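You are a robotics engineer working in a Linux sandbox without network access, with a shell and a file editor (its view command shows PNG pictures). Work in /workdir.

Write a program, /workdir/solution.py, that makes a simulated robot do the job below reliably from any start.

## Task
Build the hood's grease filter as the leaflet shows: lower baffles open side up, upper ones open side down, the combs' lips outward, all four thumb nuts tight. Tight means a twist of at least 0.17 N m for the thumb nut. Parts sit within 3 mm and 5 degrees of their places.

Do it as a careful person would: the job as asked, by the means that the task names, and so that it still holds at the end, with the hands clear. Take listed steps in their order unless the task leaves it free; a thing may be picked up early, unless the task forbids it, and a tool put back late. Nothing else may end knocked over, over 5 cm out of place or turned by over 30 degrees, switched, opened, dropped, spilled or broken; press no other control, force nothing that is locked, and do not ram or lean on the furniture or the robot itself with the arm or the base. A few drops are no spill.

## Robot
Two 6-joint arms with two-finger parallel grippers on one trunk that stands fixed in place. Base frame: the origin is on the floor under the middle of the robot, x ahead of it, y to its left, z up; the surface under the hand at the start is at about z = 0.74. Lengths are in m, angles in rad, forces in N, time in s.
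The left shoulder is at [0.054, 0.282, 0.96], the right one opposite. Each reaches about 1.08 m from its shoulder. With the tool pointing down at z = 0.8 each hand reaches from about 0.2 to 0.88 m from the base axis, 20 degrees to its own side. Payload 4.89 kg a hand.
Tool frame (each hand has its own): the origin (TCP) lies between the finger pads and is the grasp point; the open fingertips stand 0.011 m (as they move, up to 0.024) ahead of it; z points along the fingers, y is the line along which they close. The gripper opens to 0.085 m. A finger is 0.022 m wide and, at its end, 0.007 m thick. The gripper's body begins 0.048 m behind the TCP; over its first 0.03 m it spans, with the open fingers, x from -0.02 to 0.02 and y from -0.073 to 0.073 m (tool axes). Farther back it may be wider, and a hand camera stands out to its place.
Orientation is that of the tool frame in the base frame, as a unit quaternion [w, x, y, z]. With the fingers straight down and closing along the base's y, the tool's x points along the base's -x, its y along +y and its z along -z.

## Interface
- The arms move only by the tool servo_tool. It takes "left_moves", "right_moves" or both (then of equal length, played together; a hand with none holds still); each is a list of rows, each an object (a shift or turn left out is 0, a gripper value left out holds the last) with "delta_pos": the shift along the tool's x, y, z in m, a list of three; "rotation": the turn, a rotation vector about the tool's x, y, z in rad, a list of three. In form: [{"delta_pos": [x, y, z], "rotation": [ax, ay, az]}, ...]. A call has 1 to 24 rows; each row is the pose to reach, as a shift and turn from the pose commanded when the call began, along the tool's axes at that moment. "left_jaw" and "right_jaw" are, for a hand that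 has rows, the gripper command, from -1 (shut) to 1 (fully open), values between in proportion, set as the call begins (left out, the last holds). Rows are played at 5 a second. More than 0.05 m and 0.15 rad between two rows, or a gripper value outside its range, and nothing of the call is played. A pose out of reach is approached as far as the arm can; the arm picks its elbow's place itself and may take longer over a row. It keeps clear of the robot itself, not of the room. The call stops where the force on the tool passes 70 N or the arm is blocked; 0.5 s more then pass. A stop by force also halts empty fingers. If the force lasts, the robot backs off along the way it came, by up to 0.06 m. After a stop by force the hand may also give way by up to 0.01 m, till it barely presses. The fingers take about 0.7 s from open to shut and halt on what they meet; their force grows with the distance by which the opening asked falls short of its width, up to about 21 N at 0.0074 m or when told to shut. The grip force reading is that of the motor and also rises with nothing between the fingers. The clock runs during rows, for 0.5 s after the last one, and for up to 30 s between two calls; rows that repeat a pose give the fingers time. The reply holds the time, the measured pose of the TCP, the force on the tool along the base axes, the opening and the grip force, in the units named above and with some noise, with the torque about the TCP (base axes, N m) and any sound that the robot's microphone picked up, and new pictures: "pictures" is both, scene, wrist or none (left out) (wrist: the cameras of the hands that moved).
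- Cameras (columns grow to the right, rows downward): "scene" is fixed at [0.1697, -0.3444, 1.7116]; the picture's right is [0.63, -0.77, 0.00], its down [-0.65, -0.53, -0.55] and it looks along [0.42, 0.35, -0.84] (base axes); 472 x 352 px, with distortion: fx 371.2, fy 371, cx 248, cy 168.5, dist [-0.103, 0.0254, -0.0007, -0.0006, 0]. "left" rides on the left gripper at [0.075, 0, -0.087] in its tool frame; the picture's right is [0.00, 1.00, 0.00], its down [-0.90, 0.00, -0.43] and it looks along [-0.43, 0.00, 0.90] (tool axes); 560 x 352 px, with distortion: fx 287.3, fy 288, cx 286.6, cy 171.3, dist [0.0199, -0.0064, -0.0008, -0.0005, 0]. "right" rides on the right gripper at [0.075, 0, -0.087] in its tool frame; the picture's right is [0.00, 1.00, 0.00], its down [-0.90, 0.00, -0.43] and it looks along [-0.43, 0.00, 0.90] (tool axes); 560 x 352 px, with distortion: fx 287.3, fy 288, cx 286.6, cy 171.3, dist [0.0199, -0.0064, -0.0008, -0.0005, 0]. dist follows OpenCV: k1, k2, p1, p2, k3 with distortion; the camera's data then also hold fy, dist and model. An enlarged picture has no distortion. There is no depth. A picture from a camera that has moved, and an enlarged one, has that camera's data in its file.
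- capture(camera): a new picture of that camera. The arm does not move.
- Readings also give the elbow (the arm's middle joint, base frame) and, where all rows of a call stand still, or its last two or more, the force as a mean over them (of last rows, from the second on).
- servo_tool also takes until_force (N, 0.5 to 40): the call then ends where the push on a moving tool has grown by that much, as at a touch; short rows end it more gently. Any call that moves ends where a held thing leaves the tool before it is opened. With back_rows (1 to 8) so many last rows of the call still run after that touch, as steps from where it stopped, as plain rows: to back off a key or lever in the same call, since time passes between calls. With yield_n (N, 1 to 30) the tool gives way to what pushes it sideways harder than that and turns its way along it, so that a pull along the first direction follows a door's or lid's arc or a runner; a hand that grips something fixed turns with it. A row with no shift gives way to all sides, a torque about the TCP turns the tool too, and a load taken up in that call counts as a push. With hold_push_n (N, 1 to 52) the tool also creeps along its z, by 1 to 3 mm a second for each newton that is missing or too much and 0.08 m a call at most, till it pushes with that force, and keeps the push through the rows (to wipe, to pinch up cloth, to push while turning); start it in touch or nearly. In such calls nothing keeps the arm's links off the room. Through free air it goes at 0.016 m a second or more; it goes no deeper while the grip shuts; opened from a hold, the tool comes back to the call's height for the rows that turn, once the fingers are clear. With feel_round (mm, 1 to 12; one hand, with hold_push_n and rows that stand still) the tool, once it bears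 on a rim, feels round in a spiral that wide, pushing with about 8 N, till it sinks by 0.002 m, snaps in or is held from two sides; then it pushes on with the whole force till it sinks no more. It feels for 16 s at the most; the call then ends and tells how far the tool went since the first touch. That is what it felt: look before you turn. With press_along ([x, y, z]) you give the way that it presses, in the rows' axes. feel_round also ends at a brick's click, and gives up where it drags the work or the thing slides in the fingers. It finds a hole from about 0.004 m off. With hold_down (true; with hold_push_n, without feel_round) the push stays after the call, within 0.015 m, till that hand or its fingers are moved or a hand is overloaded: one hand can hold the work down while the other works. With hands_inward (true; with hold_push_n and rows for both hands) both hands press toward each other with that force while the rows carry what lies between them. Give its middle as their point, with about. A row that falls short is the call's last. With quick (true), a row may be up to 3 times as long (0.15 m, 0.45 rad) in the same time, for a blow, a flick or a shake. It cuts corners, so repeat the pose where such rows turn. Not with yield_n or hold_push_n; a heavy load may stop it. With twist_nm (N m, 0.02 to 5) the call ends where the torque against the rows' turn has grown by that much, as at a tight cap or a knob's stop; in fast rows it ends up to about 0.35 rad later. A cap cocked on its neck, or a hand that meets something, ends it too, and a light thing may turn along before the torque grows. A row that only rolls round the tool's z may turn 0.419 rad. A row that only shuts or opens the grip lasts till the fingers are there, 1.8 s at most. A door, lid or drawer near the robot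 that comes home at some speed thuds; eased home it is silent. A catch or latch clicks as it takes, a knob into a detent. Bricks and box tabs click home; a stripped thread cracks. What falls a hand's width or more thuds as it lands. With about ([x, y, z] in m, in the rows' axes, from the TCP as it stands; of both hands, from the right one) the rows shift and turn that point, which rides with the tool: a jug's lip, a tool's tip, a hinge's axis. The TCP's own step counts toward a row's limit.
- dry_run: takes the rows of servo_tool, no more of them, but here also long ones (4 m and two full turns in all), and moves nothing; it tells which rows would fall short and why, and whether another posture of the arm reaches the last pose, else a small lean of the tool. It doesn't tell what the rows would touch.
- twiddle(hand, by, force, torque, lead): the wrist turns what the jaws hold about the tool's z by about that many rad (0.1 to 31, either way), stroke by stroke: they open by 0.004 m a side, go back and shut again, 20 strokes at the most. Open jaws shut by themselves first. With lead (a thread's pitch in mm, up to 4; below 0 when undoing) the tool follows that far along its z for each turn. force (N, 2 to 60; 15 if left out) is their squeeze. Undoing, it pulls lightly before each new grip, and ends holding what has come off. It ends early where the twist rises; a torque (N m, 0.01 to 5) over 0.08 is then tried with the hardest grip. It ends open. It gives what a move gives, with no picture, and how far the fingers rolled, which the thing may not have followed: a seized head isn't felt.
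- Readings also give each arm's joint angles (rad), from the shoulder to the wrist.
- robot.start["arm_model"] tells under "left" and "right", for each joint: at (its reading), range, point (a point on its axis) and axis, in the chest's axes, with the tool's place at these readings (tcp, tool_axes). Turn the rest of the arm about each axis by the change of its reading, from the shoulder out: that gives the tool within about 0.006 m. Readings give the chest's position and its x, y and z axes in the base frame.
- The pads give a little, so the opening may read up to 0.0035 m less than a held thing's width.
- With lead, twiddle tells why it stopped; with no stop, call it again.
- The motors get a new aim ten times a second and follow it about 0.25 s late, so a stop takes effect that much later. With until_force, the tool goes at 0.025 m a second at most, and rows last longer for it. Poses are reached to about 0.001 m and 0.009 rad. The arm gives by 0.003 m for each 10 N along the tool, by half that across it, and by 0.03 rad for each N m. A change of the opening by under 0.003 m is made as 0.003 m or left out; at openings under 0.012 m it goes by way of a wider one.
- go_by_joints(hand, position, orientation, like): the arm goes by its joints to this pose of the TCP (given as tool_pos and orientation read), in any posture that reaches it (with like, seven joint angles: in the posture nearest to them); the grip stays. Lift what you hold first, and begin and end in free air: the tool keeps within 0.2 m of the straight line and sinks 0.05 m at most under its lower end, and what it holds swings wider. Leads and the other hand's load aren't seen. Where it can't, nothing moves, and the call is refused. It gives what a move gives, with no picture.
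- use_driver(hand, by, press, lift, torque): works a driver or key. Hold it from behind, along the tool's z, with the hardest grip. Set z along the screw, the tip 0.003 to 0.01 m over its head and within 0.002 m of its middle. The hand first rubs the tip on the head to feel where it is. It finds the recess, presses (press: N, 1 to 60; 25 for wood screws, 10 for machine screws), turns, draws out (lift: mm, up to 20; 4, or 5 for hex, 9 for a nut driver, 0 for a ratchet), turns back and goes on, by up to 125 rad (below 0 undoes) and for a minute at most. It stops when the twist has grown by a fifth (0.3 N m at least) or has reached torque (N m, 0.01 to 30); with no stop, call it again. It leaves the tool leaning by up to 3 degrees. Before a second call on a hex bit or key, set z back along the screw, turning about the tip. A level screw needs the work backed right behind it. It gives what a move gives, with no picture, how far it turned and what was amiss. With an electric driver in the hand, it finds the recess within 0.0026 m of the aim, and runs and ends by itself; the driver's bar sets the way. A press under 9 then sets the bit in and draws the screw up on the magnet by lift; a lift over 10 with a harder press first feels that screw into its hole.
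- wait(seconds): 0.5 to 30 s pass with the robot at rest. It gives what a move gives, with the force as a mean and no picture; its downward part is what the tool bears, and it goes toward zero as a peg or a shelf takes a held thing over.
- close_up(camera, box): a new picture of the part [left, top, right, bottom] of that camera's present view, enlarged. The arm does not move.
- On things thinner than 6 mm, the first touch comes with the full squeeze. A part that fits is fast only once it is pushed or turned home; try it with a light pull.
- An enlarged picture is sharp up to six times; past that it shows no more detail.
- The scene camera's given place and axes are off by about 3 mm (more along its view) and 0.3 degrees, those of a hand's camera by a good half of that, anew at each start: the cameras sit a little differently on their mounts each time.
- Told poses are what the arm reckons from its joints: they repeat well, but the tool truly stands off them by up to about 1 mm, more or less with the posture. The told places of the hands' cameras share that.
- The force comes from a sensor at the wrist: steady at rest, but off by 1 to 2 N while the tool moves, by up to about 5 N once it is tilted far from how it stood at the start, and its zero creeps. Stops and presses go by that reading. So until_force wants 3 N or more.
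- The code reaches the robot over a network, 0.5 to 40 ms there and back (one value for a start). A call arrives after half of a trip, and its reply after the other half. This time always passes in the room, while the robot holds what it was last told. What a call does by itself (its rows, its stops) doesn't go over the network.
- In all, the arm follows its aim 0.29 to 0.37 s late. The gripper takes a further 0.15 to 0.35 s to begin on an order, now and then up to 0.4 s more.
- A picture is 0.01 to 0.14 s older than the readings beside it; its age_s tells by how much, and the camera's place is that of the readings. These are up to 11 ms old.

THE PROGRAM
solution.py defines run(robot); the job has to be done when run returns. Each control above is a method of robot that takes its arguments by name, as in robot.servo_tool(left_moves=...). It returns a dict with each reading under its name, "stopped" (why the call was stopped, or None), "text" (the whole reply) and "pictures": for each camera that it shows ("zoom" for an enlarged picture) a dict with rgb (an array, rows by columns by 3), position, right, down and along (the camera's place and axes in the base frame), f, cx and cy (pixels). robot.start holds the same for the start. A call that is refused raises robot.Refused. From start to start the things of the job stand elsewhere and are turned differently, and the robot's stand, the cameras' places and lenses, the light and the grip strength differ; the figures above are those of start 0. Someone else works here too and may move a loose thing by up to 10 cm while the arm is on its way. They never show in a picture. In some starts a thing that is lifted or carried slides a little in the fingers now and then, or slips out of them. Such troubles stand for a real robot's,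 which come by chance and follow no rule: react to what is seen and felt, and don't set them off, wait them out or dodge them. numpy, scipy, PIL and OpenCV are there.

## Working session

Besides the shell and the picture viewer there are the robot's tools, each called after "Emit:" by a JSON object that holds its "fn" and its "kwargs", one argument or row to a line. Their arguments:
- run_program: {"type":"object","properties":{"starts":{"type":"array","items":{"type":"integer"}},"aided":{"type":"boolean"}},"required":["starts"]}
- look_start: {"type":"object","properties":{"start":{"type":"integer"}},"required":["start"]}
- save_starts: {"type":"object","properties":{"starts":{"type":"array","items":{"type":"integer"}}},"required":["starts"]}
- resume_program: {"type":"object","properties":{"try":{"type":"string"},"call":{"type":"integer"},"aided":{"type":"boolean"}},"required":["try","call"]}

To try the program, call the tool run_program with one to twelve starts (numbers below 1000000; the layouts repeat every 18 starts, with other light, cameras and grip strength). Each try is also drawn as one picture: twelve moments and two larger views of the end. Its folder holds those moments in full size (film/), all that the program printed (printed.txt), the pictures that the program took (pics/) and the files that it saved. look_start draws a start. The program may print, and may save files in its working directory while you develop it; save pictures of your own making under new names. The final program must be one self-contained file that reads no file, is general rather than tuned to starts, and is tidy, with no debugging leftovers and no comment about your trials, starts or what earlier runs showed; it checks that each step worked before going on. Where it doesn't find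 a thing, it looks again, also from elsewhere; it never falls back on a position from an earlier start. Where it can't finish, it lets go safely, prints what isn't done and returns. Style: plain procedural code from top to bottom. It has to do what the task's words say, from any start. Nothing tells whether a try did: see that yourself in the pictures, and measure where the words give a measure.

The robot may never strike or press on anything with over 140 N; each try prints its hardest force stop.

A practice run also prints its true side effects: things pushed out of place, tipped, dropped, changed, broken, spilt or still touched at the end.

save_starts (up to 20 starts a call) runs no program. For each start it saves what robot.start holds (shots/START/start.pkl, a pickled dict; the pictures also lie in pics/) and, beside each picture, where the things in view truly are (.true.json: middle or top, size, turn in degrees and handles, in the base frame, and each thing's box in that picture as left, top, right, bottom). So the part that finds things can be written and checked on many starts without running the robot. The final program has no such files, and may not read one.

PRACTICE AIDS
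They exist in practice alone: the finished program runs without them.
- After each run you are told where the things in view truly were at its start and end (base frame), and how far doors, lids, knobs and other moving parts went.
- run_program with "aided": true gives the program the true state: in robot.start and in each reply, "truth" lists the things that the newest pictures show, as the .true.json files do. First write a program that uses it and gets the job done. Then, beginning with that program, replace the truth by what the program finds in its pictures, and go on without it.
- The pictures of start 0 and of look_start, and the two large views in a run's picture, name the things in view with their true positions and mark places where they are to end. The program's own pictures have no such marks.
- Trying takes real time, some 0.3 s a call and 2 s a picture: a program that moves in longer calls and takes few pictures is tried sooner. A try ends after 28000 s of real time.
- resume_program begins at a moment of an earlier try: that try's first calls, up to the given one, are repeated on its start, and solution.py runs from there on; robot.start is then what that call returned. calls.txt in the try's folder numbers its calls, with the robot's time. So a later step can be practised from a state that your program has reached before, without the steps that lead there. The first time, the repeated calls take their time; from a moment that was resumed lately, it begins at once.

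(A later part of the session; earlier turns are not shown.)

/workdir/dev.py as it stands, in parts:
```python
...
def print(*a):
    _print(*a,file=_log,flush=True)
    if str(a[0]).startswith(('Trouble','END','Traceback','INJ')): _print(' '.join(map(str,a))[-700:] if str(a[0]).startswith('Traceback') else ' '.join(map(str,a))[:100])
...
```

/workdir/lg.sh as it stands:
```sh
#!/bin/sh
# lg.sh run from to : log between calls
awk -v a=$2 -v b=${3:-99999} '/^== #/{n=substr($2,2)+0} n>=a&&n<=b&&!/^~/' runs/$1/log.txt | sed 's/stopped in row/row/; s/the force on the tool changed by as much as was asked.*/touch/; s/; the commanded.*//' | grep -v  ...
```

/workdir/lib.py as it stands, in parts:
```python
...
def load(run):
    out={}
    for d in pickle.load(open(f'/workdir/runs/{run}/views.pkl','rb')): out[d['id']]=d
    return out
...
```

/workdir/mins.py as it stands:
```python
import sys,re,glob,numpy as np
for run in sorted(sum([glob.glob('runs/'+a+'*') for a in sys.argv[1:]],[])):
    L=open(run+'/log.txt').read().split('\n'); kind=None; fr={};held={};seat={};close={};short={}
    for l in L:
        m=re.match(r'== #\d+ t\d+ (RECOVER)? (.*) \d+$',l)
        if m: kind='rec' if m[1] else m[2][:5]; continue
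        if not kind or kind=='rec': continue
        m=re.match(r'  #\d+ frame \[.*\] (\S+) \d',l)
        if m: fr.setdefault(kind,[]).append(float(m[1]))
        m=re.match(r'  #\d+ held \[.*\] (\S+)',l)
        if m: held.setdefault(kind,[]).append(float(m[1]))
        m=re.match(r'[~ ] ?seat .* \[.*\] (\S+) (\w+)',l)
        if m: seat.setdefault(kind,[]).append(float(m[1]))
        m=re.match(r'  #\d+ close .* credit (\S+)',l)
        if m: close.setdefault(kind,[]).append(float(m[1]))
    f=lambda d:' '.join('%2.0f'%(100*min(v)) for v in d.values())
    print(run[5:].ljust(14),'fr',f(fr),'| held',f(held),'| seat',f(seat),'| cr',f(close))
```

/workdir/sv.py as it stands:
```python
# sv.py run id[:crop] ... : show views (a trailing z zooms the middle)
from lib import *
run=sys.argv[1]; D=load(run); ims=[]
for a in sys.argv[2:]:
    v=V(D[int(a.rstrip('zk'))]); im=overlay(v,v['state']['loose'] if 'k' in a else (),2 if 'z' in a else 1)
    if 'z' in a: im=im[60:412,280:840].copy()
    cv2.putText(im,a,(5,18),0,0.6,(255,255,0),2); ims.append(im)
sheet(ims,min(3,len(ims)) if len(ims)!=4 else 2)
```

Emit:
{"fn": "run_program", "kwargs": {
  "starts": [1,2,3,4,5,7,8,10,11,12,14,15]
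}}

```text
start 1: the program ran to its end; ended at 1802 s after 608 calls; force stops 0; side effects: none; picture: runs/022_start1/film.png
truly, at the start (base frame, m): grease filter frame middle [0.604, 0.033, 0.771], turned -92.0 degrees; baffle middle [0.505, 0.548, 0.748], turned 103.0 degrees; baffle middle [0.615, 0.406, 0.756], turned -90.0 degrees; baffle middle [0.541, 0.342, 0.756], turned 95.0 degrees; baffle middle [0.601, 0.281, 0.756], turned 83.0 degrees; baffle middle [0.615, 0.226, 0.756], turned -90.0 degrees; baffle middle [0.615, -0.217, 0.756], turned 90.0 degrees; baffle middle [0.615, -0.279, 0.756], turned 90.0 degrees; baffle middle [0.615, -0.341, 0.756], turned 90.0 degrees; baffle middle [0.615, -0.403, 0.756], turned 90.0 degrees; spacer comb middle [0.748, 0.346, 0.766], turned 90.0 degrees; clamp rail middle [0.757, 0.031, 0.76], turned -90.0 degrees; filter handle middle [0.615, -0.462, 0.767], turned 0.0 degrees; spacer comb middle [0.81, 0.346, 0.766], turned -90.0 degrees; clamp rail middle [0.813, 0.031, 0.76], turned -90.0 degrees; filter handle middle [0.615, -0.516, 0.767], turned 0.0 degrees
truly, at the end (base frame, m): grease filter frame middle [0.603, 0.034, 0.771], turned -92.0 degrees; baffle middle [0.605, 0.125, 0.751], turned 88.0 degrees; baffle middle [0.603, 0.079, 0.751], turned -92.0 degrees; baffle middle [0.602, 0.033, 0.751], turned 88.0 degrees; baffle middle [0.601, -0.013, 0.751], turned 88.0 degrees; baffle middle [0.599, -0.059, 0.751], turned -92.0 degrees; baffle middle [0.605, 0.104, 0.771], turned 88.0 degrees; baffle middle [0.602, 0.058, 0.771], turned 88.0 degrees; baffle middle [0.604, 0.012, 0.771], turned 88.0 degrees; baffle middle [0.6, -0.035, 0.771], turned 88.0 degrees; spacer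 comb middle [0.522, 0.037, 0.769], turned 88.0 degrees; clamp rail middle [0.525, 0.036, 0.784], turned -92.0 degrees; filter handle middle [0.606, 0.156, 0.806], turned -1.0 degrees; spacer comb middle [0.683, 0.032, 0.769], turned -92.0 degrees; clamp rail middle [0.68, 0.032, 0.783], turned -92.0 degrees; filter handle middle [0.599, -0.087, 0.806], turned -2.0 degrees
Trouble: the nut did not get tight: it turns too hard, or the strokes slip, at about 0.16 N m
END calls 608 placed 19 tight 4 t 1802 real 1574

start 2: the program ran to its end; ended at 1683 s after 575 calls; force stops 0; side effects: none; picture: runs/022_start2/film.png
truly, at the start (base frame, m): grease filter frame middle [0.662, 0.117, 0.771], turned -170.0 degrees; baffle middle [0.645, 0.639, 0.748], turned -72.0 degrees; baffle middle [0.703, 0.496, 0.756], turned -90.0 degrees; baffle middle [0.703, 0.436, 0.756], turned -90.0 degrees; baffle middle [0.703, 0.376, 0.756], turned -90.0 degrees; baffle middle [0.654, 0.307, 0.756], turned -116.0 degrees; baffle middle [0.695, -0.12, 0.756], turned 85.0 degrees; baffle middle [0.69, -0.182, 0.756], turned 85.0 degrees; baffle middle [0.684, -0.244, 0.756], turned 85.0 degrees; baffle middle [0.679, -0.306, 0.756], turned 85.0 degrees; spacer comb middle [0.831, 0.466, 0.766], turned 84.0 degrees; clamp rail middle [0.857, 0.131, 0.76], turned -90.0 degrees; filter handle middle [0.626, -0.372, 0.767], turned 179.0 degrees; spacer comb middle [0.898, 0.437, 0.766], turned -90.0 degrees; clamp rail middle [0.913, 0.131, 0.76], turned -90.0 degrees; filter handle middle [0.67, -0.418, 0.767], turned -5.0 degrees
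truly, at the end (base frame, m): grease filter frame middle [0.661, 0.118, 0.771], turned -170.0 degrees; baffle middle [0.752, 0.134, 0.751], turned -170.0 degrees; baffle middle [0.706, 0.126, 0.751], turned -170.0 degrees; baffle middle [0.66, 0.118, 0.751], turned -170.0 degrees; baffle middle [0.615, 0.11, 0.751], turned -170.0 degrees; baffle middle [0.57, 0.102, 0.751], turned -170.0 degrees; baffle middle [0.73, 0.131, 0.771], turned 10.0 degrees; baffle middle [0.685, 0.123, 0.771], turned 10.0 degrees; baffle middle [0.593, 0.105, 0.771], turned 10.0 degrees; baffle middle [0.638, 0.113, 0.771], turned 10.0 degrees; spacer comb middle [0.648, 0.196, 0.769], turned 10.0 degrees; clamp rail middle [0.648, 0.195, 0.783], turned 10.0 degrees; filter handle middle [0.541, 0.097, 0.806], turned 100.0 degrees; spacer comb middle [0.675, 0.04, 0.769], turned -170.0 degrees; clamp rail middle [0.676, 0.041, 0.784], turned 10.0 degrees; filter handle middle [0.781, 0.138, 0.806], turned 100.0 degrees
Trouble: the rail slipped out of the left hand
END calls 575 placed 19 tight 4 t 1683 real 1487

start 3: the program ran to its end; ended at 1943 s after 663 calls; force stops 0; side effects: none; picture: runs/022_start3/film.png
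truly, at the start (base frame, m): grease filter frame middle [0.58, 0.084, 0.771], turned -8.0 degrees; baffle middle [0.577, 0.599, 0.748], turned 130.0 degrees; baffle middle [0.665, 0.456, 0.756], turned -90.0 degrees; baffle middle [0.648, 0.393, 0.756], turned 84.0 degrees; baffle middle [0.665, 0.336, 0.756], turned -90.0 degrees; baffle middle [0.639, 0.268, 0.756], turned 85.0 degrees; baffle middle [0.665, -0.167, 0.756], turned 90.0 degrees; baffle middle [0.665, -0.229, 0.756], turned 90.0 degrees; baffle middle [0.665, -0.291, 0.756], turned 90.0 degrees; baffle middle [0.665, -0.353, 0.756], turned 90.0 degrees; spacer comb middle [0.798, 0.396, 0.766], turned 90.0 degrees; clamp rail middle [0.807, 0.081, 0.76], turned -90.0 degrees; filter handle middle [0.665, -0.412, 0.767], turned 0.0 degrees; spacer comb middle [0.86, 0.396, 0.766], turned -90.0 degrees; clamp rail middle [0.863, 0.081, 0.76], turned -90.0 degrees; filter handle middle [0.557, -0.469, 0.766], turned -175.0 degrees
truly, at the end (base frame, m): grease filter frame middle [0.58, 0.082, 0.771], turned -8.0 degrees; baffle middle [0.626, 0.076, 0.751], turned 173.0 degrees; baffle middle [0.579, 0.082, 0.751], turned -8.0 degrees; baffle middle [0.671, 0.07, 0.751], turned 172.0 degrees; baffle middle [0.533, 0.088, 0.751], turned -8.0 degrees; baffle middle [0.488, 0.094, 0.751], turned 172.0 degrees; baffle middle [0.51, 0.092, 0.771], turned 172.0 degrees; baffle middle [0.556, 0.085, 0.771], turned 173.0 degrees; baffle middle [0.601, 0.079, 0.771], turned 172.0 degrees; baffle middle [0.648, 0.073, 0.771], turned 172.0 degrees; spacer comb middle [0.568, 0.003, 0.769], turned 172.0 degrees; clamp rail middle [0.569, 0.005, 0.784], turned -8.0 degrees; filter handle middle [0.458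, 0.099, 0.807], turned 83.0 degrees; spacer comb middle [0.589, 0.162, 0.769], turned -7.0 degrees; clamp rail middle [0.589, 0.16, 0.784], turned -8.0 degrees; filter handle middle [0.7, 0.066, 0.807], turned -97.0 degrees
Trouble: the comb slipped out of the left hand
Trouble: the fingers met something above the upper baffle
Trouble: the upper baffle slipped out of the right hand
Trouble: the handle slipped out of the right hand
Trouble: the nut did not get tight: it turns on and on
END calls 663 placed 19 tight 4 t 1943 real 1675

start 4: the program ran to its end; ended at 1555 s after 549 calls; force stops 0; side effects: none; picture: runs/022_start4/film.png
truly, at the start (base frame, m): grease filter frame middle [0.66, 0.08, 0.771], turned -90.0 degrees; baffle middle [0.662, 0.603, 0.748], turned -106.0 degrees; baffle middle [0.649, 0.491, 0.756], turned -65.0 degrees; baffle middle [0.629, 0.391, 0.756], turned 89.0 degrees; baffle middle [0.665, 0.336, 0.756], turned -90.0 degrees; baffle middle [0.665, 0.276, 0.756], turned -90.0 degrees; baffle middle [0.649, -0.167, 0.756], turned 93.0 degrees; baffle middle [0.652, -0.229, 0.756], turned 93.0 degrees; baffle middle [0.655, -0.291, 0.756], turned 93.0 degrees; baffle middle [0.658, -0.353, 0.756], turned 93.0 degrees; spacer comb middle [0.798, 0.396, 0.766], turned 90.0 degrees; clamp rail middle [0.807, 0.081, 0.76], turned -90.0 degrees; filter handle middle [0.661, -0.412, 0.767], turned 3.0 degrees; spacer comb middle [0.86, 0.396, 0.766], turned -90.0 degrees; clamp rail middle [0.863, 0.081, 0.76], turned -90.0 degrees; filter handle middle [0.663, -0.465, 0.767], turned 3.0 degrees
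truly, at the end (base frame, m): grease filter frame middle [0.659, 0.079, 0.771], turned -90.0 degrees; baffle middle [0.66, 0.171, 0.751], turned -90.0 degrees; baffle middle [0.659, 0.124, 0.751], turned -90.0 degrees; baffle middle [0.659, 0.078, 0.751], turned 90.0 degrees; baffle middle [0.658, 0.032, 0.751], turned -90.0 degrees; baffle middle [0.659, -0.014, 0.751], turned -90.0 degrees; baffle middle [0.659, 0.149, 0.771], turned 89.0 degrees; baffle middle [0.658, 0.103, 0.771], turned 89.0 degrees; baffle middle [0.658, 0.057, 0.771], turned 89.0 degrees; baffle middle [0.658, 0.01, 0.771], turned 89.0 degrees; spacer comb middle [0.579, 0.08, 0.769], turned 90.0 degrees; clamp rail middle [0.581, 0.079, 0.784], turned 90.0 degrees; filter handle middle [0.66, 0.201, 0.806], turned 0.0 degrees; spacer comb middle [0.739, 0.079, 0.769], turned -90.0 degrees; clamp rail middle [0.736, 0.079, 0.783], turned -90.0 degrees; filter handle middle [0.659, -0.043, 0.806], turned 0.0 degrees
Trouble: the lower baffle slipped out of the left hand
END calls 549 placed 19 tight 4 t 1555 real 1360

start 5: the program ran to its end; ended at 1598 s after 534 calls; force stops 0; side effects: none; picture: runs/022_start5/film.png
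truly, at the start (base frame, m): grease filter frame middle [0.545, 0.174, 0.771], turned 8.0 degrees; baffle middle [0.496, 0.653, 0.748], turned 102.0 degrees; baffle middle [0.615, 0.506, 0.756], turned -90.0 degrees; baffle middle [0.615, 0.446, 0.756], turned -90.0 degrees; baffle middle [0.615, 0.386, 0.756], turned -90.0 degrees; baffle middle [0.615, 0.326, 0.756], turned -90.0 degrees; baffle middle [0.596, -0.12, 0.756], turned 92.0 degrees; baffle middle [0.599, -0.182, 0.756], turned 92.0 degrees; baffle middle [0.601, -0.244, 0.756], turned 92.0 degrees; baffle middle [0.604, -0.306, 0.756], turned 92.0 degrees; spacer comb middle [0.748, 0.446, 0.766], turned 90.0 degrees; clamp rail middle [0.757, 0.131, 0.76], turned -90.0 degrees; filter handle middle [0.606, -0.365, 0.767], turned 2.0 degrees; spacer comb middle [0.794, 0.452, 0.766], turned 93.0 degrees; clamp rail middle [0.813, 0.131, 0.76], turned -90.0 degrees; filter handle middle [0.526, -0.437, 0.767], turned 20.0 degrees
truly, at the end (base frame, m): grease filter frame middle [0.543, 0.174, 0.771], turned 8.0 degrees; baffle middle [0.633, 0.188, 0.751], turned 8.0 degrees; baffle middle [0.588, 0.181, 0.751], turned -172.0 degrees; baffle middle [0.542, 0.175, 0.751], turned -172.0 degrees; baffle middle [0.497, 0.168, 0.751], turned -172.0 degrees; baffle middle [0.451, 0.161, 0.751], turned -172.0 degrees; baffle middle [0.474, 0.165, 0.771], turned 8.0 degrees; baffle middle [0.612, 0.184, 0.771], turned 8.0 degrees; baffle middle [0.519, 0.171, 0.771], turned 8.0 degrees; baffle middle [0.566, 0.178, 0.771], turned 8.0 degrees; spacer comb middle [0.554, 0.095, 0.769], turned -172.0 degrees; clamp rail middle [0.532, 0.252, 0.784], turned 8.0 degrees; filter handle middle [0.664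, 0.191, 0.806], turned -82.0 degrees; spacer comb middle [0.532, 0.253, 0.769], turned 8.0 degrees; clamp rail middle [0.554, 0.098, 0.783], turned 8.0 degrees; filter handle middle [0.423, 0.158, 0.806], turned -82.0 degrees
END calls 534 placed 19 tight 4 t 1598 real 1385

start 7: the program ran to its end; ended at 1803 s after 549 calls; force stops 0; side effects: none; picture: runs/022_start7/film.png
truly, at the start (base frame, m): grease filter frame middle [0.492, 0.054, 0.771], turned -3.0 degrees; baffle middle [0.539, 0.529, 0.756], turned 99.0 degrees; baffle middle [0.565, 0.456, 0.756], turned -90.0 degrees; baffle middle [0.565, 0.396, 0.756], turned -90.0 degrees; baffle middle [0.565, 0.336, 0.756], turned -90.0 degrees; baffle middle [0.565, 0.276, 0.756], turned -90.0 degrees; baffle middle [0.545, -0.164, 0.756], turned 90.0 degrees; baffle middle [0.545, -0.226, 0.756], turned 90.0 degrees; baffle middle [0.545, -0.288, 0.756], turned 90.0 degrees; baffle middle [0.545, -0.35, 0.756], turned 90.0 degrees; spacer comb middle [0.698, 0.396, 0.766], turned 90.0 degrees; clamp rail middle [0.707, 0.081, 0.76], turned -90.0 degrees; filter handle middle [0.545, -0.409, 0.767], turned 0.0 degrees; spacer comb middle [0.76, 0.396, 0.766], turned -90.0 degrees; clamp rail middle [0.763, 0.081, 0.76], turned -90.0 degrees; filter handle middle [0.545, -0.463, 0.767], turned 0.0 degrees
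truly, at the end (base frame, m): grease filter frame middle [0.491, 0.053, 0.771], turned -3.0 degrees; baffle middle [0.537, 0.05, 0.751], turned 177.0 degrees; baffle middle [0.584, 0.047, 0.751], turned -3.0 degrees; baffle middle [0.491, 0.052, 0.751], turned -3.0 degrees; baffle middle [0.445, 0.055, 0.751], turned -3.0 degrees; baffle middle [0.421, 0.056, 0.771], turned 177.0 degrees; baffle middle [0.467, 0.054, 0.771], turned 177.0 degrees; baffle middle [0.514, 0.052, 0.771], turned 177.0 degrees; baffle middle [0.56, 0.05, 0.771], turned 177.0 degrees; spacer comb middle [0.495, 0.133, 0.769], turned -3.0 degrees; clamp rail middle [0.487, -0.025, 0.784], turned 177.0 degrees; spacer comb middle [0.486, -0.027, 0.769], turned 177.0 degrees; clamp rail middle [0.495, 0.131, 0.783], turned -3.0 degrees; filter handle middle [0.613, 0.046, 0.806], turned 87.0 degrees; thumb nut middle [0.617, 0.124, 0.799], turned 89.0 degrees; thumb nut middle [0.609, -0.032, 0.8], turned -174.0 degrees
Trouble: the nut did not get tight: it turns on and on
END calls 549 placed 19 tight 4 t 1803 real 1575

start 8: the program ran to its end; ended at 1612 s after 571 calls; force stops 0; side effects: none; picture: runs/022_start8/film.png
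truly, at the start (base frame, m): grease filter frame middle [0.536, 0.142, 0.771], turned -88.0 degrees; baffle middle [0.507, 0.522, 0.756], turned 102.0 degrees; baffle middle [0.567, 0.655, 0.748], turned 65.0 degrees; baffle middle [0.565, 0.446, 0.756], turned -90.0 degrees; baffle middle [0.565, 0.386, 0.756], turned -90.0 degrees; baffle middle [0.565, 0.326, 0.756], turned -90.0 degrees; baffle middle [0.565, -0.117, 0.756], turned 90.0 degrees; baffle middle [0.565, -0.179, 0.756], turned 90.0 degrees; baffle middle [0.565, -0.241, 0.756], turned 90.0 degrees; baffle middle [0.565, -0.303, 0.756], turned 90.0 degrees; spacer comb middle [0.698, 0.446, 0.766], turned 90.0 degrees; clamp rail middle [0.707, 0.131, 0.76], turned -90.0 degrees; filter handle middle [0.565, -0.362, 0.767], turned 0.0 degrees; spacer comb middle [0.76, 0.446, 0.766], turned -90.0 degrees; clamp rail middle [0.763, 0.131, 0.76], turned -90.0 degrees; filter handle middle [0.48, -0.433, 0.767], turned 10.0 degrees
truly, at the end (base frame, m): grease filter frame middle [0.536, 0.14, 0.771], turned -88.0 degrees; baffle middle [0.534, 0.185, 0.751], turned 92.0 degrees; baffle middle [0.532, 0.232, 0.751], turned 92.0 degrees; baffle middle [0.535, 0.139, 0.751], turned -88.0 degrees; baffle middle [0.536, 0.093, 0.751], turned -88.0 degrees; baffle middle [0.538, 0.047, 0.751], turned -88.0 degrees; baffle middle [0.533, 0.21, 0.771], turned 92.0 degrees; baffle middle [0.535, 0.164, 0.771], turned 92.0 degrees; baffle middle [0.536, 0.118, 0.771], turned 92.0 degrees; baffle middle [0.537, 0.071, 0.771], turned 92.0 degrees; spacer comb middle [0.456, 0.138, 0.769], turned 92.0 degrees; clamp rail middle [0.458, 0.137, 0.784], turned -88.0 degrees; filter handle middle [0.532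, 0.262, 0.806], turned 2.0 degrees; spacer comb middle [0.615, 0.143, 0.769], turned -88.0 degrees; clamp rail middle [0.614, 0.142, 0.783], turned 91.0 degrees; filter handle middle [0.539, 0.018, 0.806], turned 2.0 degrees
Trouble: the fingers shut to 0.0000 m, which is no upper baffle
END calls 571 placed 19 tight 4 t 1612 real 1450

start 10: the program ran to its end; ended at 1667 s after 761 calls; force stops 0; side effects: none; picture: runs/022_start10/film.png
truly, at the start (base frame, m): grease filter frame middle [0.588, 0.179, 0.771], turned -92.0 degrees; baffle middle [0.591, 0.696, 0.748], turned 115.0 degrees; baffle middle [0.607, 0.591, 0.756], turned -81.0 degrees; baffle middle [0.615, 0.496, 0.756], turned -90.0 degrees; baffle middle [0.615, 0.436, 0.756], turned -90.0 degrees; baffle middle [0.615, 0.376, 0.756], turned -90.0 degrees; baffle middle [0.62, -0.068, 0.756], turned 86.0 degrees; baffle middle [0.615, -0.13, 0.756], turned 86.0 degrees; baffle middle [0.611, -0.192, 0.756], turned 86.0 degrees; baffle middle [0.606, -0.254, 0.756], turned 86.0 degrees; spacer comb middle [0.753, 0.518, 0.766], turned -83.0 degrees; clamp rail middle [0.757, 0.181, 0.76], turned -90.0 degrees; filter handle middle [0.602, -0.313, 0.767], turned -4.0 degrees; spacer comb middle [0.81, 0.496, 0.766], turned -90.0 degrees; clamp rail middle [0.813, 0.181, 0.76], turned -90.0 degrees; filter handle middle [0.598, -0.367, 0.767], turned -4.0 degrees
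truly, at the end (base frame, m): grease filter frame middle [0.606, 0.177, 0.771], turned -95.0 degrees; baffle middle [0.609, 0.224, 0.751], turned 85.0 degrees; baffle middle [0.606, 0.178, 0.751], turned -95.0 degrees; baffle middle [0.603, 0.132, 0.751], turned -95.0 degrees; baffle middle [0.613, 0.27, 0.751], turned 85.0 degrees; baffle middle [0.621, 0.085, 0.758], turned -103.0 degrees; baffle middle [0.62, -0.068, 0.756], turned 86.0 degrees; baffle middle [0.615, -0.13, 0.756], turned 86.0 degrees; baffle middle [0.611, -0.192, 0.756], turned 86.0 degrees; baffle middle [0.606, -0.254, 0.756], turned 86.0 degrees; spacer comb middle [0.526, 0.184, 0.769], turned 86.0 degrees; clamp rail middle [0.757, 0.181, 0.76], turned -90.0 degrees; filter handle middle [0.602, -0.313, 0.767], turned -4.0 degrees; spacer comb middle [0.423, 0.031, 0.75], turned -90.0 degrees; clamp rail middle [0.813, 0.181, 0.76], turned -90.0 degrees; filter handle middle [0.598, -0.367, 0.767], turned -4.0 degrees
Trouble: the lower baffle slipped out of the left hand
Trouble: the comb stopped 0.009 m above its place
Trouble: the comb stopped 0.009 m above its place
Trouble: the comb stopped 0.009 m above its place
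Trouble: the comb stopped 0.009 m above its place
Trouble: the comb stopped 0.009 m above its place
Trouble: the comb stopped 0.009 m above its place
END calls 761 placed 6 tight 0 t 1667 real 1590

start 11: the program ran to its end; ended at 1650 s after 575 calls; force stops 0; side effects: none; picture: runs/022_start11/film.png
truly, at the start (base frame, m): grease filter frame middle [0.689, 0.154, 0.771], turned -87.0 degrees; baffle middle [0.626, 0.576, 0.756], turned 103.0 degrees; baffle middle [0.702, 0.518, 0.756], turned -89.0 degrees; baffle middle [0.703, 0.458, 0.756], turned -89.0 degrees; baffle middle [0.704, 0.398, 0.756], turned -89.0 degrees; baffle middle [0.705, 0.338, 0.756], turned -89.0 degrees; baffle middle [0.7, -0.119, 0.756], turned 88.0 degrees; baffle middle [0.698, -0.181, 0.756], turned 88.0 degrees; baffle middle [0.695, -0.243, 0.756], turned 88.0 degrees; baffle middle [0.692, -0.305, 0.756], turned 88.0 degrees; spacer comb middle [0.847, 0.494, 0.766], turned 96.0 degrees; clamp rail middle [0.857, 0.131, 0.76], turned -90.0 degrees; filter handle middle [0.647, -0.36, 0.767], turned -7.0 degrees; spacer comb middle [0.898, 0.461, 0.766], turned -89.0 degrees; clamp rail middle [0.913, 0.131, 0.76], turned -90.0 degrees; filter handle middle [0.649, -0.43, 0.767], turned 178.0 degrees
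truly, at the end (base frame, m): grease filter frame middle [0.689, 0.154, 0.771], turned -87.0 degrees; baffle middle [0.683, 0.247, 0.751], turned 93.0 degrees; baffle middle [0.686, 0.199, 0.751], turned -87.0 degrees; baffle middle [0.688, 0.153, 0.751], turned -87.0 degrees; baffle middle [0.69, 0.108, 0.751], turned -87.0 degrees; baffle middle [0.693, 0.062, 0.751], turned -87.0 degrees; baffle middle [0.685, 0.224, 0.771], turned 93.0 degrees; baffle middle [0.687, 0.178, 0.771], turned 93.0 degrees; baffle middle [0.691, 0.133, 0.771], turned 93.0 degrees; baffle middle [0.691, 0.085, 0.771], turned 93.0 degrees; spacer comb middle [0.769, 0.159, 0.769], turned -87.0 degrees; clamp rail middle [0.61, 0.15, 0.784], turned 93.0 degrees; filter handle middle [0.694, 0.033, 0.807], turned 3.0 degrees; spacer comb middle [0.608, 0.151, 0.769], turned 93.0 degrees; clamp rail middle [0.767, 0.158, 0.784], turned -87.0 degrees; filter handle middle [0.683, 0.276, 0.807], turned -177.0 degrees
Trouble: the fingers shut to 0.0019 m, which is no lower baffle
END calls 575 placed 19 tight 4 t 1650 real 1445

start 12: the program ran to its end; ended at 1599 s after 561 calls; force stops 0; side effects: none; picture: runs/022_start12/film.png
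truly, at the start (base frame, m): grease filter frame middle [0.607, 0.132, 0.771], turned -90.0 degrees; baffle middle [0.51, 0.644, 0.748], turned 115.0 degrees; baffle middle [0.615, 0.506, 0.756], turned -90.0 degrees; baffle middle [0.615, 0.446, 0.756], turned -90.0 degrees; baffle middle [0.615, 0.386, 0.756], turned -90.0 degrees; baffle middle [0.631, 0.321, 0.756], turned 75.0 degrees; baffle middle [0.614, -0.122, 0.756], turned 91.0 degrees; baffle middle [0.615, -0.184, 0.756], turned 91.0 degrees; baffle middle [0.617, -0.246, 0.756], turned 91.0 degrees; baffle middle [0.618, -0.308, 0.756], turned 91.0 degrees; spacer comb middle [0.748, 0.446, 0.766], turned 90.0 degrees; clamp rail middle [0.757, 0.131, 0.76], turned -90.0 degrees; filter handle middle [0.619, -0.367, 0.767], turned 1.0 degrees; spacer comb middle [0.81, 0.446, 0.766], turned -90.0 degrees; clamp rail middle [0.813, 0.131, 0.76], turned -90.0 degrees; filter handle middle [0.62, -0.421, 0.767], turned 1.0 degrees
truly, at the end (base frame, m): grease filter frame middle [0.606, 0.132, 0.771], turned -91.0 degrees; baffle middle [0.607, 0.224, 0.751], turned 89.0 degrees; baffle middle [0.606, 0.178, 0.751], turned -91.0 degrees; baffle middle [0.606, 0.132, 0.751], turned -91.0 degrees; baffle middle [0.605, 0.086, 0.751], turned -91.0 degrees; baffle middle [0.605, 0.04, 0.751], turned 89.0 degrees; baffle middle [0.607, 0.203, 0.771], turned 89.0 degrees; baffle middle [0.607, 0.157, 0.771], turned 89.0 degrees; baffle middle [0.606, 0.111, 0.771], turned 89.0 degrees; baffle middle [0.605, 0.063, 0.771], turned 89.0 degrees; spacer comb middle [0.526, 0.134, 0.769], turned 89.0 degrees; clamp rail middle [0.528, 0.133, 0.784], turned -91.0 degrees; filter handle middle [0.607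, 0.254, 0.806], turned -1.0 degrees; spacer comb middle [0.686, 0.132, 0.769], turned -91.0 degrees; clamp rail middle [0.684, 0.132, 0.783], turned 90.0 degrees; filter handle middle [0.605, 0.01, 0.806], turned -1.0 degrees
Trouble: the rail slipped out of the left hand
END calls 561 placed 19 tight 4 t 1598 real 1462

start 14: the program ran to its end; ended at 1680 s after 585 calls; force stops 0; side effects: none; picture: runs/022_start14/film.png
truly, at the start (base frame, m): grease filter frame middle [0.71, 0.18, 0.771], turned -90.0 degrees; baffle middle [0.715, 0.701, 0.752], turned -130.0 degrees; baffle middle [0.715, 0.556, 0.756], turned -90.0 degrees; baffle middle [0.715, 0.496, 0.756], turned -90.0 degrees; baffle middle [0.715, 0.436, 0.756], turned -90.0 degrees; baffle middle [0.715, 0.376, 0.756], turned -90.0 degrees; baffle middle [0.715, -0.067, 0.756], turned 90.0 degrees; baffle middle [0.715, -0.129, 0.756], turned 90.0 degrees; baffle middle [0.715, -0.191, 0.756], turned 90.0 degrees; baffle middle [0.715, -0.253, 0.756], turned 90.0 degrees; spacer comb middle [0.848, 0.496, 0.766], turned 90.0 degrees; clamp rail middle [0.857, 0.181, 0.76], turned -90.0 degrees; filter handle middle [0.715, -0.312, 0.767], turned 0.0 degrees; spacer comb middle [0.91, 0.496, 0.766], turned -90.0 degrees; clamp rail middle [0.913, 0.181, 0.76], turned -90.0 degrees; filter handle middle [0.725, -0.409, 0.759], turned -180.0 degrees
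truly, at the end (base frame, m): grease filter frame middle [0.709, 0.178, 0.771], turned -90.0 degrees; baffle middle [0.708, 0.271, 0.751], turned -90.0 degrees; baffle middle [0.708, 0.223, 0.751], turned -90.0 degrees; baffle middle [0.708, 0.177, 0.751], turned -90.0 degrees; baffle middle [0.708, 0.131, 0.751], turned -90.0 degrees; baffle middle [0.709, 0.085, 0.751], turned -90.0 degrees; baffle middle [0.709, 0.2, 0.771], turned 90.0 degrees; baffle middle [0.709, 0.155, 0.771], turned 90.0 degrees; baffle middle [0.709, 0.108, 0.771], turned 90.0 degrees; baffle middle [0.708, 0.246, 0.771], turned 90.0 degrees; spacer comb middle [0.63, 0.177, 0.769], turned 90.0 degrees; clamp rail middle [0.631, 0.177, 0.784], turned -90.0 degrees; filter handle middle [0.709, 0.056, 0.806], turned 0.0 degrees; spacer comb middle [0.789, 0.178, 0.769], turned -90.0 degrees; clamp rail middle [0.787, 0.178, 0.783], turned -90.0 degrees; filter handle middle [0.709, 0.3, 0.806], turned 0.0 degrees
Trouble: the nut did not get tight: it turns too hard, or the strokes slip, at about 0.17 N m
END calls 585 placed 19 tight 4 t 1680 real 1470

start 15: the program ran to its end; ended at 1707 s after 564 calls; force stops 0; side effects: none; picture: runs/022_start15/film.png
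truly, at the start (base frame, m): grease filter frame middle [0.557, 0.142, 0.771], turned 164.0 degrees; baffle middle [0.572, 0.636, 0.753], turned 28.0 degrees; baffle middle [0.546, 0.521, 0.756], turned -89.0 degrees; baffle middle [0.615, 0.446, 0.756], turned -90.0 degrees; baffle middle [0.615, 0.386, 0.756], turned -90.0 degrees; baffle middle [0.615, 0.326, 0.756], turned -90.0 degrees; baffle middle [0.614, -0.122, 0.756], turned 87.0 degrees; baffle middle [0.611, -0.184, 0.756], turned 87.0 degrees; baffle middle [0.608, -0.245, 0.756], turned 87.0 degrees; baffle middle [0.605, -0.307, 0.756], turned 87.0 degrees; spacer comb middle [0.748, 0.446, 0.766], turned 90.0 degrees; clamp rail middle [0.757, 0.131, 0.76], turned -90.0 degrees; filter handle middle [0.603, -0.366, 0.767], turned -3.0 degrees; spacer comb middle [0.81, 0.446, 0.766], turned -90.0 degrees; clamp rail middle [0.813, 0.131, 0.76], turned -90.0 degrees; filter handle middle [0.6, -0.42, 0.767], turned -3.0 degrees
truly, at the end (base frame, m): grease filter frame middle [0.554, 0.144, 0.771], turned 164.0 degrees; baffle middle [0.509, 0.156, 0.751], turned 164.0 degrees; baffle middle [0.554, 0.143, 0.751], turned -16.0 degrees; baffle middle [0.598, 0.131, 0.751], turned -16.0 degrees; baffle middle [0.643, 0.119, 0.751], turned -16.0 degrees; baffle middle [0.464, 0.168, 0.751], turned -16.0 degrees; baffle middle [0.486, 0.162, 0.771], turned 164.0 degrees; baffle middle [0.53, 0.15, 0.771], turned 164.0 degrees; baffle middle [0.574, 0.139, 0.771], turned 164.0 degrees; baffle middle [0.619, 0.125, 0.771], turned 164.0 degrees; spacer comb middle [0.574, 0.221, 0.769], turned -15.0 degrees; clamp rail middle [0.532, 0.069, 0.784], turned 164.0 degrees; filter handle middle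 [0.436, 0.178, 0.806], turned 74.0 degrees; spacer comb middle [0.531, 0.067, 0.769], turned 164.0 degrees; clamp rail middle [0.574, 0.219, 0.783], turned 164.0 degrees; filter handle middle [0.67, 0.112, 0.806], turned 75.0 degrees
END calls 564 placed 19 tight 4 t 1707 real 1466
```

```bash
cd /workdir; python3 mins.py 022; awk '/^== #/{n=substr($2,2)+0} n>=130&&n<=260' runs/022_start10/log.txt | grep -v "^~  *#.*lying\|^~ seat.*True" | cut -c1-130 | head -80
```

```text
022_start1     fr 70 65 62 52 56 54 55 | held 81 76 72 68 62 59 | seat 67 77 67 78 67 73 | cr 143 156 173 175 162 141
022_start10    fr 59 54 | held 48 62 | seat 53 40 | cr 142 136
022_start11    fr 67 55 59 48 56 56 59 | held 74 71 77 84 64 75 | seat 62 77 62 77 64 74 | cr 154 161 155 183 149 165
022_start12    fr 66 62 60 45 54 48 55 | held 66 65 65 81 63 64 | seat 56 72 54 65 64 68 | cr 137 151 149 159 167 154
022_start14    fr 58 48 52 44 49 47 50 | held 63 65 63 78 55 68 | seat 50 65 46 67 52 65 | cr 134 143 170 157 148 123
022_start15    fr 62 61 63 59 58 58 60 | held 68 72 81 83 65 74 | seat 65 73 58 80 57 72 | cr 151 160 175 170 160 158
022_start2     fr 64 58 52 60 55 55 57 | held 69 68 70 71 60 69 | seat 60 71 57 73 52 70 | cr 150 158 155 181 154 156
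022_start3     fr 66 64 63 59 56 55 60 | held 72 68 75 76 62 73 | seat 65 76 60 82 61 78 | cr 153 162 173 177 153 141
022_start4     fr 66 62 57 53 56 53 57 | held 76 69 62 80 63 72 | seat 62 72 68 74 59 69 | cr 141 154 157 164 159 158
022_start5     fr 67 63 57 61 54 54 61 | held 64 74 79 76 68 64 | seat 64 76 57 80 59 78 | cr 156 163 173 173 152 155
022_start7     fr 63 57 59 60 55 54 58 | held 68 69 72 78 66 68 | seat 64 69 61 78 59 74 | cr 150 159 140 172 160 143
022_start8     fr 67 61 54 50 47 48 54 | held 72 75 62 78 62 57 | seat 63 75 67 75 60 71 | cr 153 158 168 170 152 154
== #148 t322  lower baffle 1
~   credit [421.2 31.6 738.6 0.0 -0.1 -90.2] 0.69 1.52
  #153 close lower baffle [421.2 31.6 738.6 0.0 -0.1 -90.2] 0.69 share 0.82 credit 1.52 
  plan left fair [421.1 15.6 767.3 0.0 0.0 89.8] w 30.0 room 19.4
  #156 gripped left w 30.0 F [-0.3, 0.1, 1.2]
  #158 held [17.2 -0.4 -31.4 -0.1 -0.2 179.9] 0.79
  #162 held [17.5 -0.8 -30.5 -0.1 -0.2 179.9] 0.81
  #162 frame [588.0 178.7 739.1 0.0 0.0 88.4] 0.66 2
  #168 lower short 0.3 F [0.7, -0.1, 0.2]
  #172 frame [588.2 178.3 739.5 0.0 0.0 88.3] 0.67 1
== #172 t365  lower baffle 2
~   credit [615.0 495.3 746.2 -0.2 0.2 0.0] 0.71 1.55
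  #176 close lower baffle [615.0 495.3 746.2 -0.2 0.2 0.0] 0.71 share 0.84 credit 1.55 
  plan left fair [599.0 495.3 774.9 0.0 0.0 0.0] w 30.0 room 25.0
  #179 gripped left w 30.0 F [0.3, -0.2, 1.0]
  #181 held [16.9 -0.8 -30.3 0.3 -0.0 0.1] 0.84
  #185 held [16.8 -0.6 -29.8 0.3 0.1 0.0] 0.79
  #185 frame [588.0 178.9 739.4 0.0 0.0 88.4] 0.66 2
  #191 lower short 0.3 F [0.3, 1.2, 0.3]
  #195 frame [588.1 178.7 739.0 0.0 0.0 88.3] 0.65 1
== #195 t402  lower baffle 3
~   credit [607.4 590.1 746.8 -0.1 0.0 8.8] 0.70 1.42
  #199 close lower baffle [607.4 590.1 746.8 -0.1 0.0 8.8] 0.70 share 0.72 credit 1.42 
  plan left fair [591.6 587.7 775.5 0.0 0.0 8.8] w 30.0 room 29.2
  #202 gripped left w 30.0 F [0.1, 0.1, 1.8]
  #204 held [16.0 -0.6 -31.1 0.2 -0.0 -0.1] 0.84
  #208 held [15.8 -0.5 -30.7 0.3 0.1 -0.1] 0.67
  #208 frame [587.8 178.7 739.5 0.0 0.0 88.3] 0.59 2
  #214 lower short 0.2 F [0.4, 0.8, 1.5]
  #218 frame [587.9 178.4 739.4 0.0 0.0 88.3] 0.65 1
== #218 t439  lower baffle 4
~   credit [591.3 694.5 737.4 -0.8 0.0 25.3] 0.64 1.42
  #222 close lower baffle [591.3 694.5 737.4 -0.8 0.0 25.3] 0.64 share 0.78 credit 1.42 
  plan left fair [576.9 687.6 766.1 0.0 0.0 25.3] w 30.0 room 70.0
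  #225 gripped left w 30.0 F [0.4, -0.2, 1.3]
  #227 held [15.9 -0.6 -30.3 -0.0 0.5 0.2] 0.84
  #231 held [16.5 -0.7 -29.9 -0.1 0.3 0.1] 0.76
  #231 frame [588.2 178.6 739.2 0.0 0.0 88.4] 0.60 2
  #237 lower short 0.2 F [0.4, 0.6, 0.9]
  #241 frame [588.1 178.1 739.3 0.0 0.0 88.4] 0.62 1
== #241 t477  comb 5
~   credit [751.5 517.1 754.7 0.5 0.0 -82.4] 0.73 1.53
  #245 close comb [751.5 517.1 754.7 0.5 0.0 -82.4] 0.73 share 0.80 credit 1.53 
  plan left fair [753.3 517.4 780.8 0.0 0.0 -82.4] w 25.6 room 9.3
  #248 gripped left w 25.6 F [0.2, 0.0, 1.9]
  #250 held [0.1 -2.2 -26.2 -0.1 -0.5 -0.1] 0.74
  #255 held [-1.3 -1.9 -26.1 -0.0 -0.2 -0.1] 0.73
  #255 frame [588.0 178.4 739.2 0.0 0.0 88.4] 0.58 2
  #261 lower short 2.3 F [-0.1, 0.5, 1.3]
  #265 frame [587.9 178.3 739.4 0.0 0.0 88.3] 0.63 1
```

```bash
cd /workdir; ./lg.sh 022_start10 265 345 | cut -c1-130 | head -60; grep -n "seat" runs/022_start10/log.txt | sed -n 10,24p | cut -c1-100; python3 - <<'E'
exec(open('lib.py').read())
print([i for i in sorted(load('022_start10')) if 235<i<345])
E
```

```text
== #265 t520  comb 6
  #269 close comb [808.5 495.1 754.6 1.1 0.1 -89.9] 0.71 share 0.80 credit 1.51 
  plan left fair [810.3 495.1 780.7 0.0 0.0 -89.9] w 25.6 room 135.9
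  #272 gripped left w 25.6 F [0.1, 0.1, 0.7]
  #274 held [0.3 -2.4 -25.9 0.1 -0.4 -0.0] 0.78
  #278 held [0.3 -2.2 -25.7 0.1 -0.3 -0.0] 0.76
  #278 frame [587.8 178.4 739.2 0.0 0.0 88.2] 0.60 2
  #284 lower short 16.3 F [1.0, 0.5, 0.0]
  #290 held [0.8 -2.3 -25.6 0.2 -0.6 0.2] 0.72
  #290 frame [585.3 185.3 739.0 0.0 0.0 85.8] 0.58 2
  #294 held [0.3 -2.2 -25.4 0.2 -0.5 0.2] 0.73
  #294 frame [585.3 185.8 739.2 0.0 0.0 85.9] 0.58 2
  #300 lower short 16.2 F [-0.1, 0.9, 0.0]
  #306 held [0.6 -2.1 -25.0 0.3 -3.3 0.0] 0.73
  #306 frame [585.1 190.0 739.0 0.0 0.0 85.9] 0.59 2
  #310 held [0.7 -2.2 -25.2 0.1 -3.3 0.1] 0.62
  #310 frame [585.2 190.0 739.0 0.0 0.0 85.9] 0.57 2
  #316 lower short 16.2 F [0.3, 0.2, -0.4]
Trouble: the comb stopped 0.009 m above its place
== #318 t648 RECOVER comb 6
  #321 lower short 5.6 F [-0.3, 0.5, 1.7]
  aside [421.0 31.0 740.0 0.1 0.0 90.1]
  #327 frame [590.2 190.4 739.3 0.0 0.0 84.5] 0.65 2
  #327 frame [590.2 190.4 739.2 0.0 0.0 84.5] 0.65 2
  stock missing {}
== #335 t679  comb 6
  #339 close comb [420.1 29.4 738.9 0.4 -0.0 90.1] 0.78 share 0.85 credit 1.62 
  plan left fair [418.3 29.4 764.9 0.0 0.0 -89.9] w 25.6 room 16.5
  #342 gripped left w 25.6 F [0.6, 0.5, 1.0]
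  #344 held [-0.5 0.9 -27.1 -0.1 0.2 -179.9] 0.78
  #349 held [-2.3 1.7 -28.3 0.2 -0.2 -179.9] 0.73
  #349 frame [590.4 190.9 739.2 0.0 0.0 84.5] 0.58 2
  #352 lower short 11.2 F [-0.1, 0.7, 2.0]
  #358 held [-2.2 1.6 -28.3 0.6 -4.1 179.9] 0.73
  #358 frame [587.1 186.6 739.2 0.0 0.0 84.5] 0.57 2
  #362 held [-2.3 1.5 -28.3 0.8 -4.0 179.8] 0.75
  #362 frame [587.1 186.3 739.2 0.0 0.0 84.6] 0.59 2
  #368 lower short 16.9 F [0.4, 0.4, 0.7]
  #374 held [-2.8 1.5 -28.0 0.9 -5.6 -180.0] 0.63
  #374 frame [592.0 188.0 739.1 0.0 0.0 84.4] 0.60 2
  #378 held [-2.7 1.6 -28.0 0.9 -5.6 -179.8] 0.78
  #378 frame [592.0 188.0 739.2 0.0 0.0 84.4] 0.59 2
  #384 lower short 16.2 F [0.1, 0.6, -0.2]
Trouble: the comb stopped 0.009 m above its place
174:~ seat lower baffle 2 [0.0 -1.0 -0.4 0.1 -0.3 -0.3] 0.62 True
186:~ seat lower baffle 0 [0.2 2.3 0.4 0.1 0.5 -1.3] 0.57 True
187:~ seat lower baffle 4 [0.6 -0.7 -0.2 -0.3 0.2 -0.0] 0.71 True
188:~ seat lower baffle 1 [-0.5 0.6 -0.2 0.2 0.1 -0.0] 0.68 True
189:~ seat lower baffle 2 [0.2 -0.7 -0.2 0.1 -0.2 -0.3] 0.58 True
190:~ seat lower baffle 3 [0.4 0.4 -0.3 -0.2 0.0 -0.2] 0.65 True
202:~ seat comb 0 [0.0 0.2 -0.1 -0.2 -0.1 0.4] 0.80 True
273:~ seat comb 0 [-0.3 0.2 0.0 0.0 -0.1 0.3] 0.77 True
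274:  seat comb 1 [0.5 1.9 4.4 0.4 -1.0 0.9] 0.53 False
275:  seat comb 1 [-0.3 1.6 2.1 1.7 0.2 0.7] 0.40 False
389:~ seat comb 0 [0.1 -0.1 0.1 0.1 -0.1 0.3] 0.82 True
390:  seat comb 1 [-0.4 0.4 5.6 0.7 -1.4 0.8] 0.56 False
391:  seat comb 1 [-1.4 0.7 2.3 1.3 -0.1 0.9] 0.42 False
[241, 243, 245, 250, 253, 255, 265, 267, 269, 274, 276, 278, 288, 290, 292, 294, 304, 306, 308, 310, 325, 327, 329, 331, 333, 335, 337, 339, 344]
```

```bash
cd /workdir; python3 sv.py 022_start10 241z 265z 276z 278z 288z 325z
```

```text
(no output)
```

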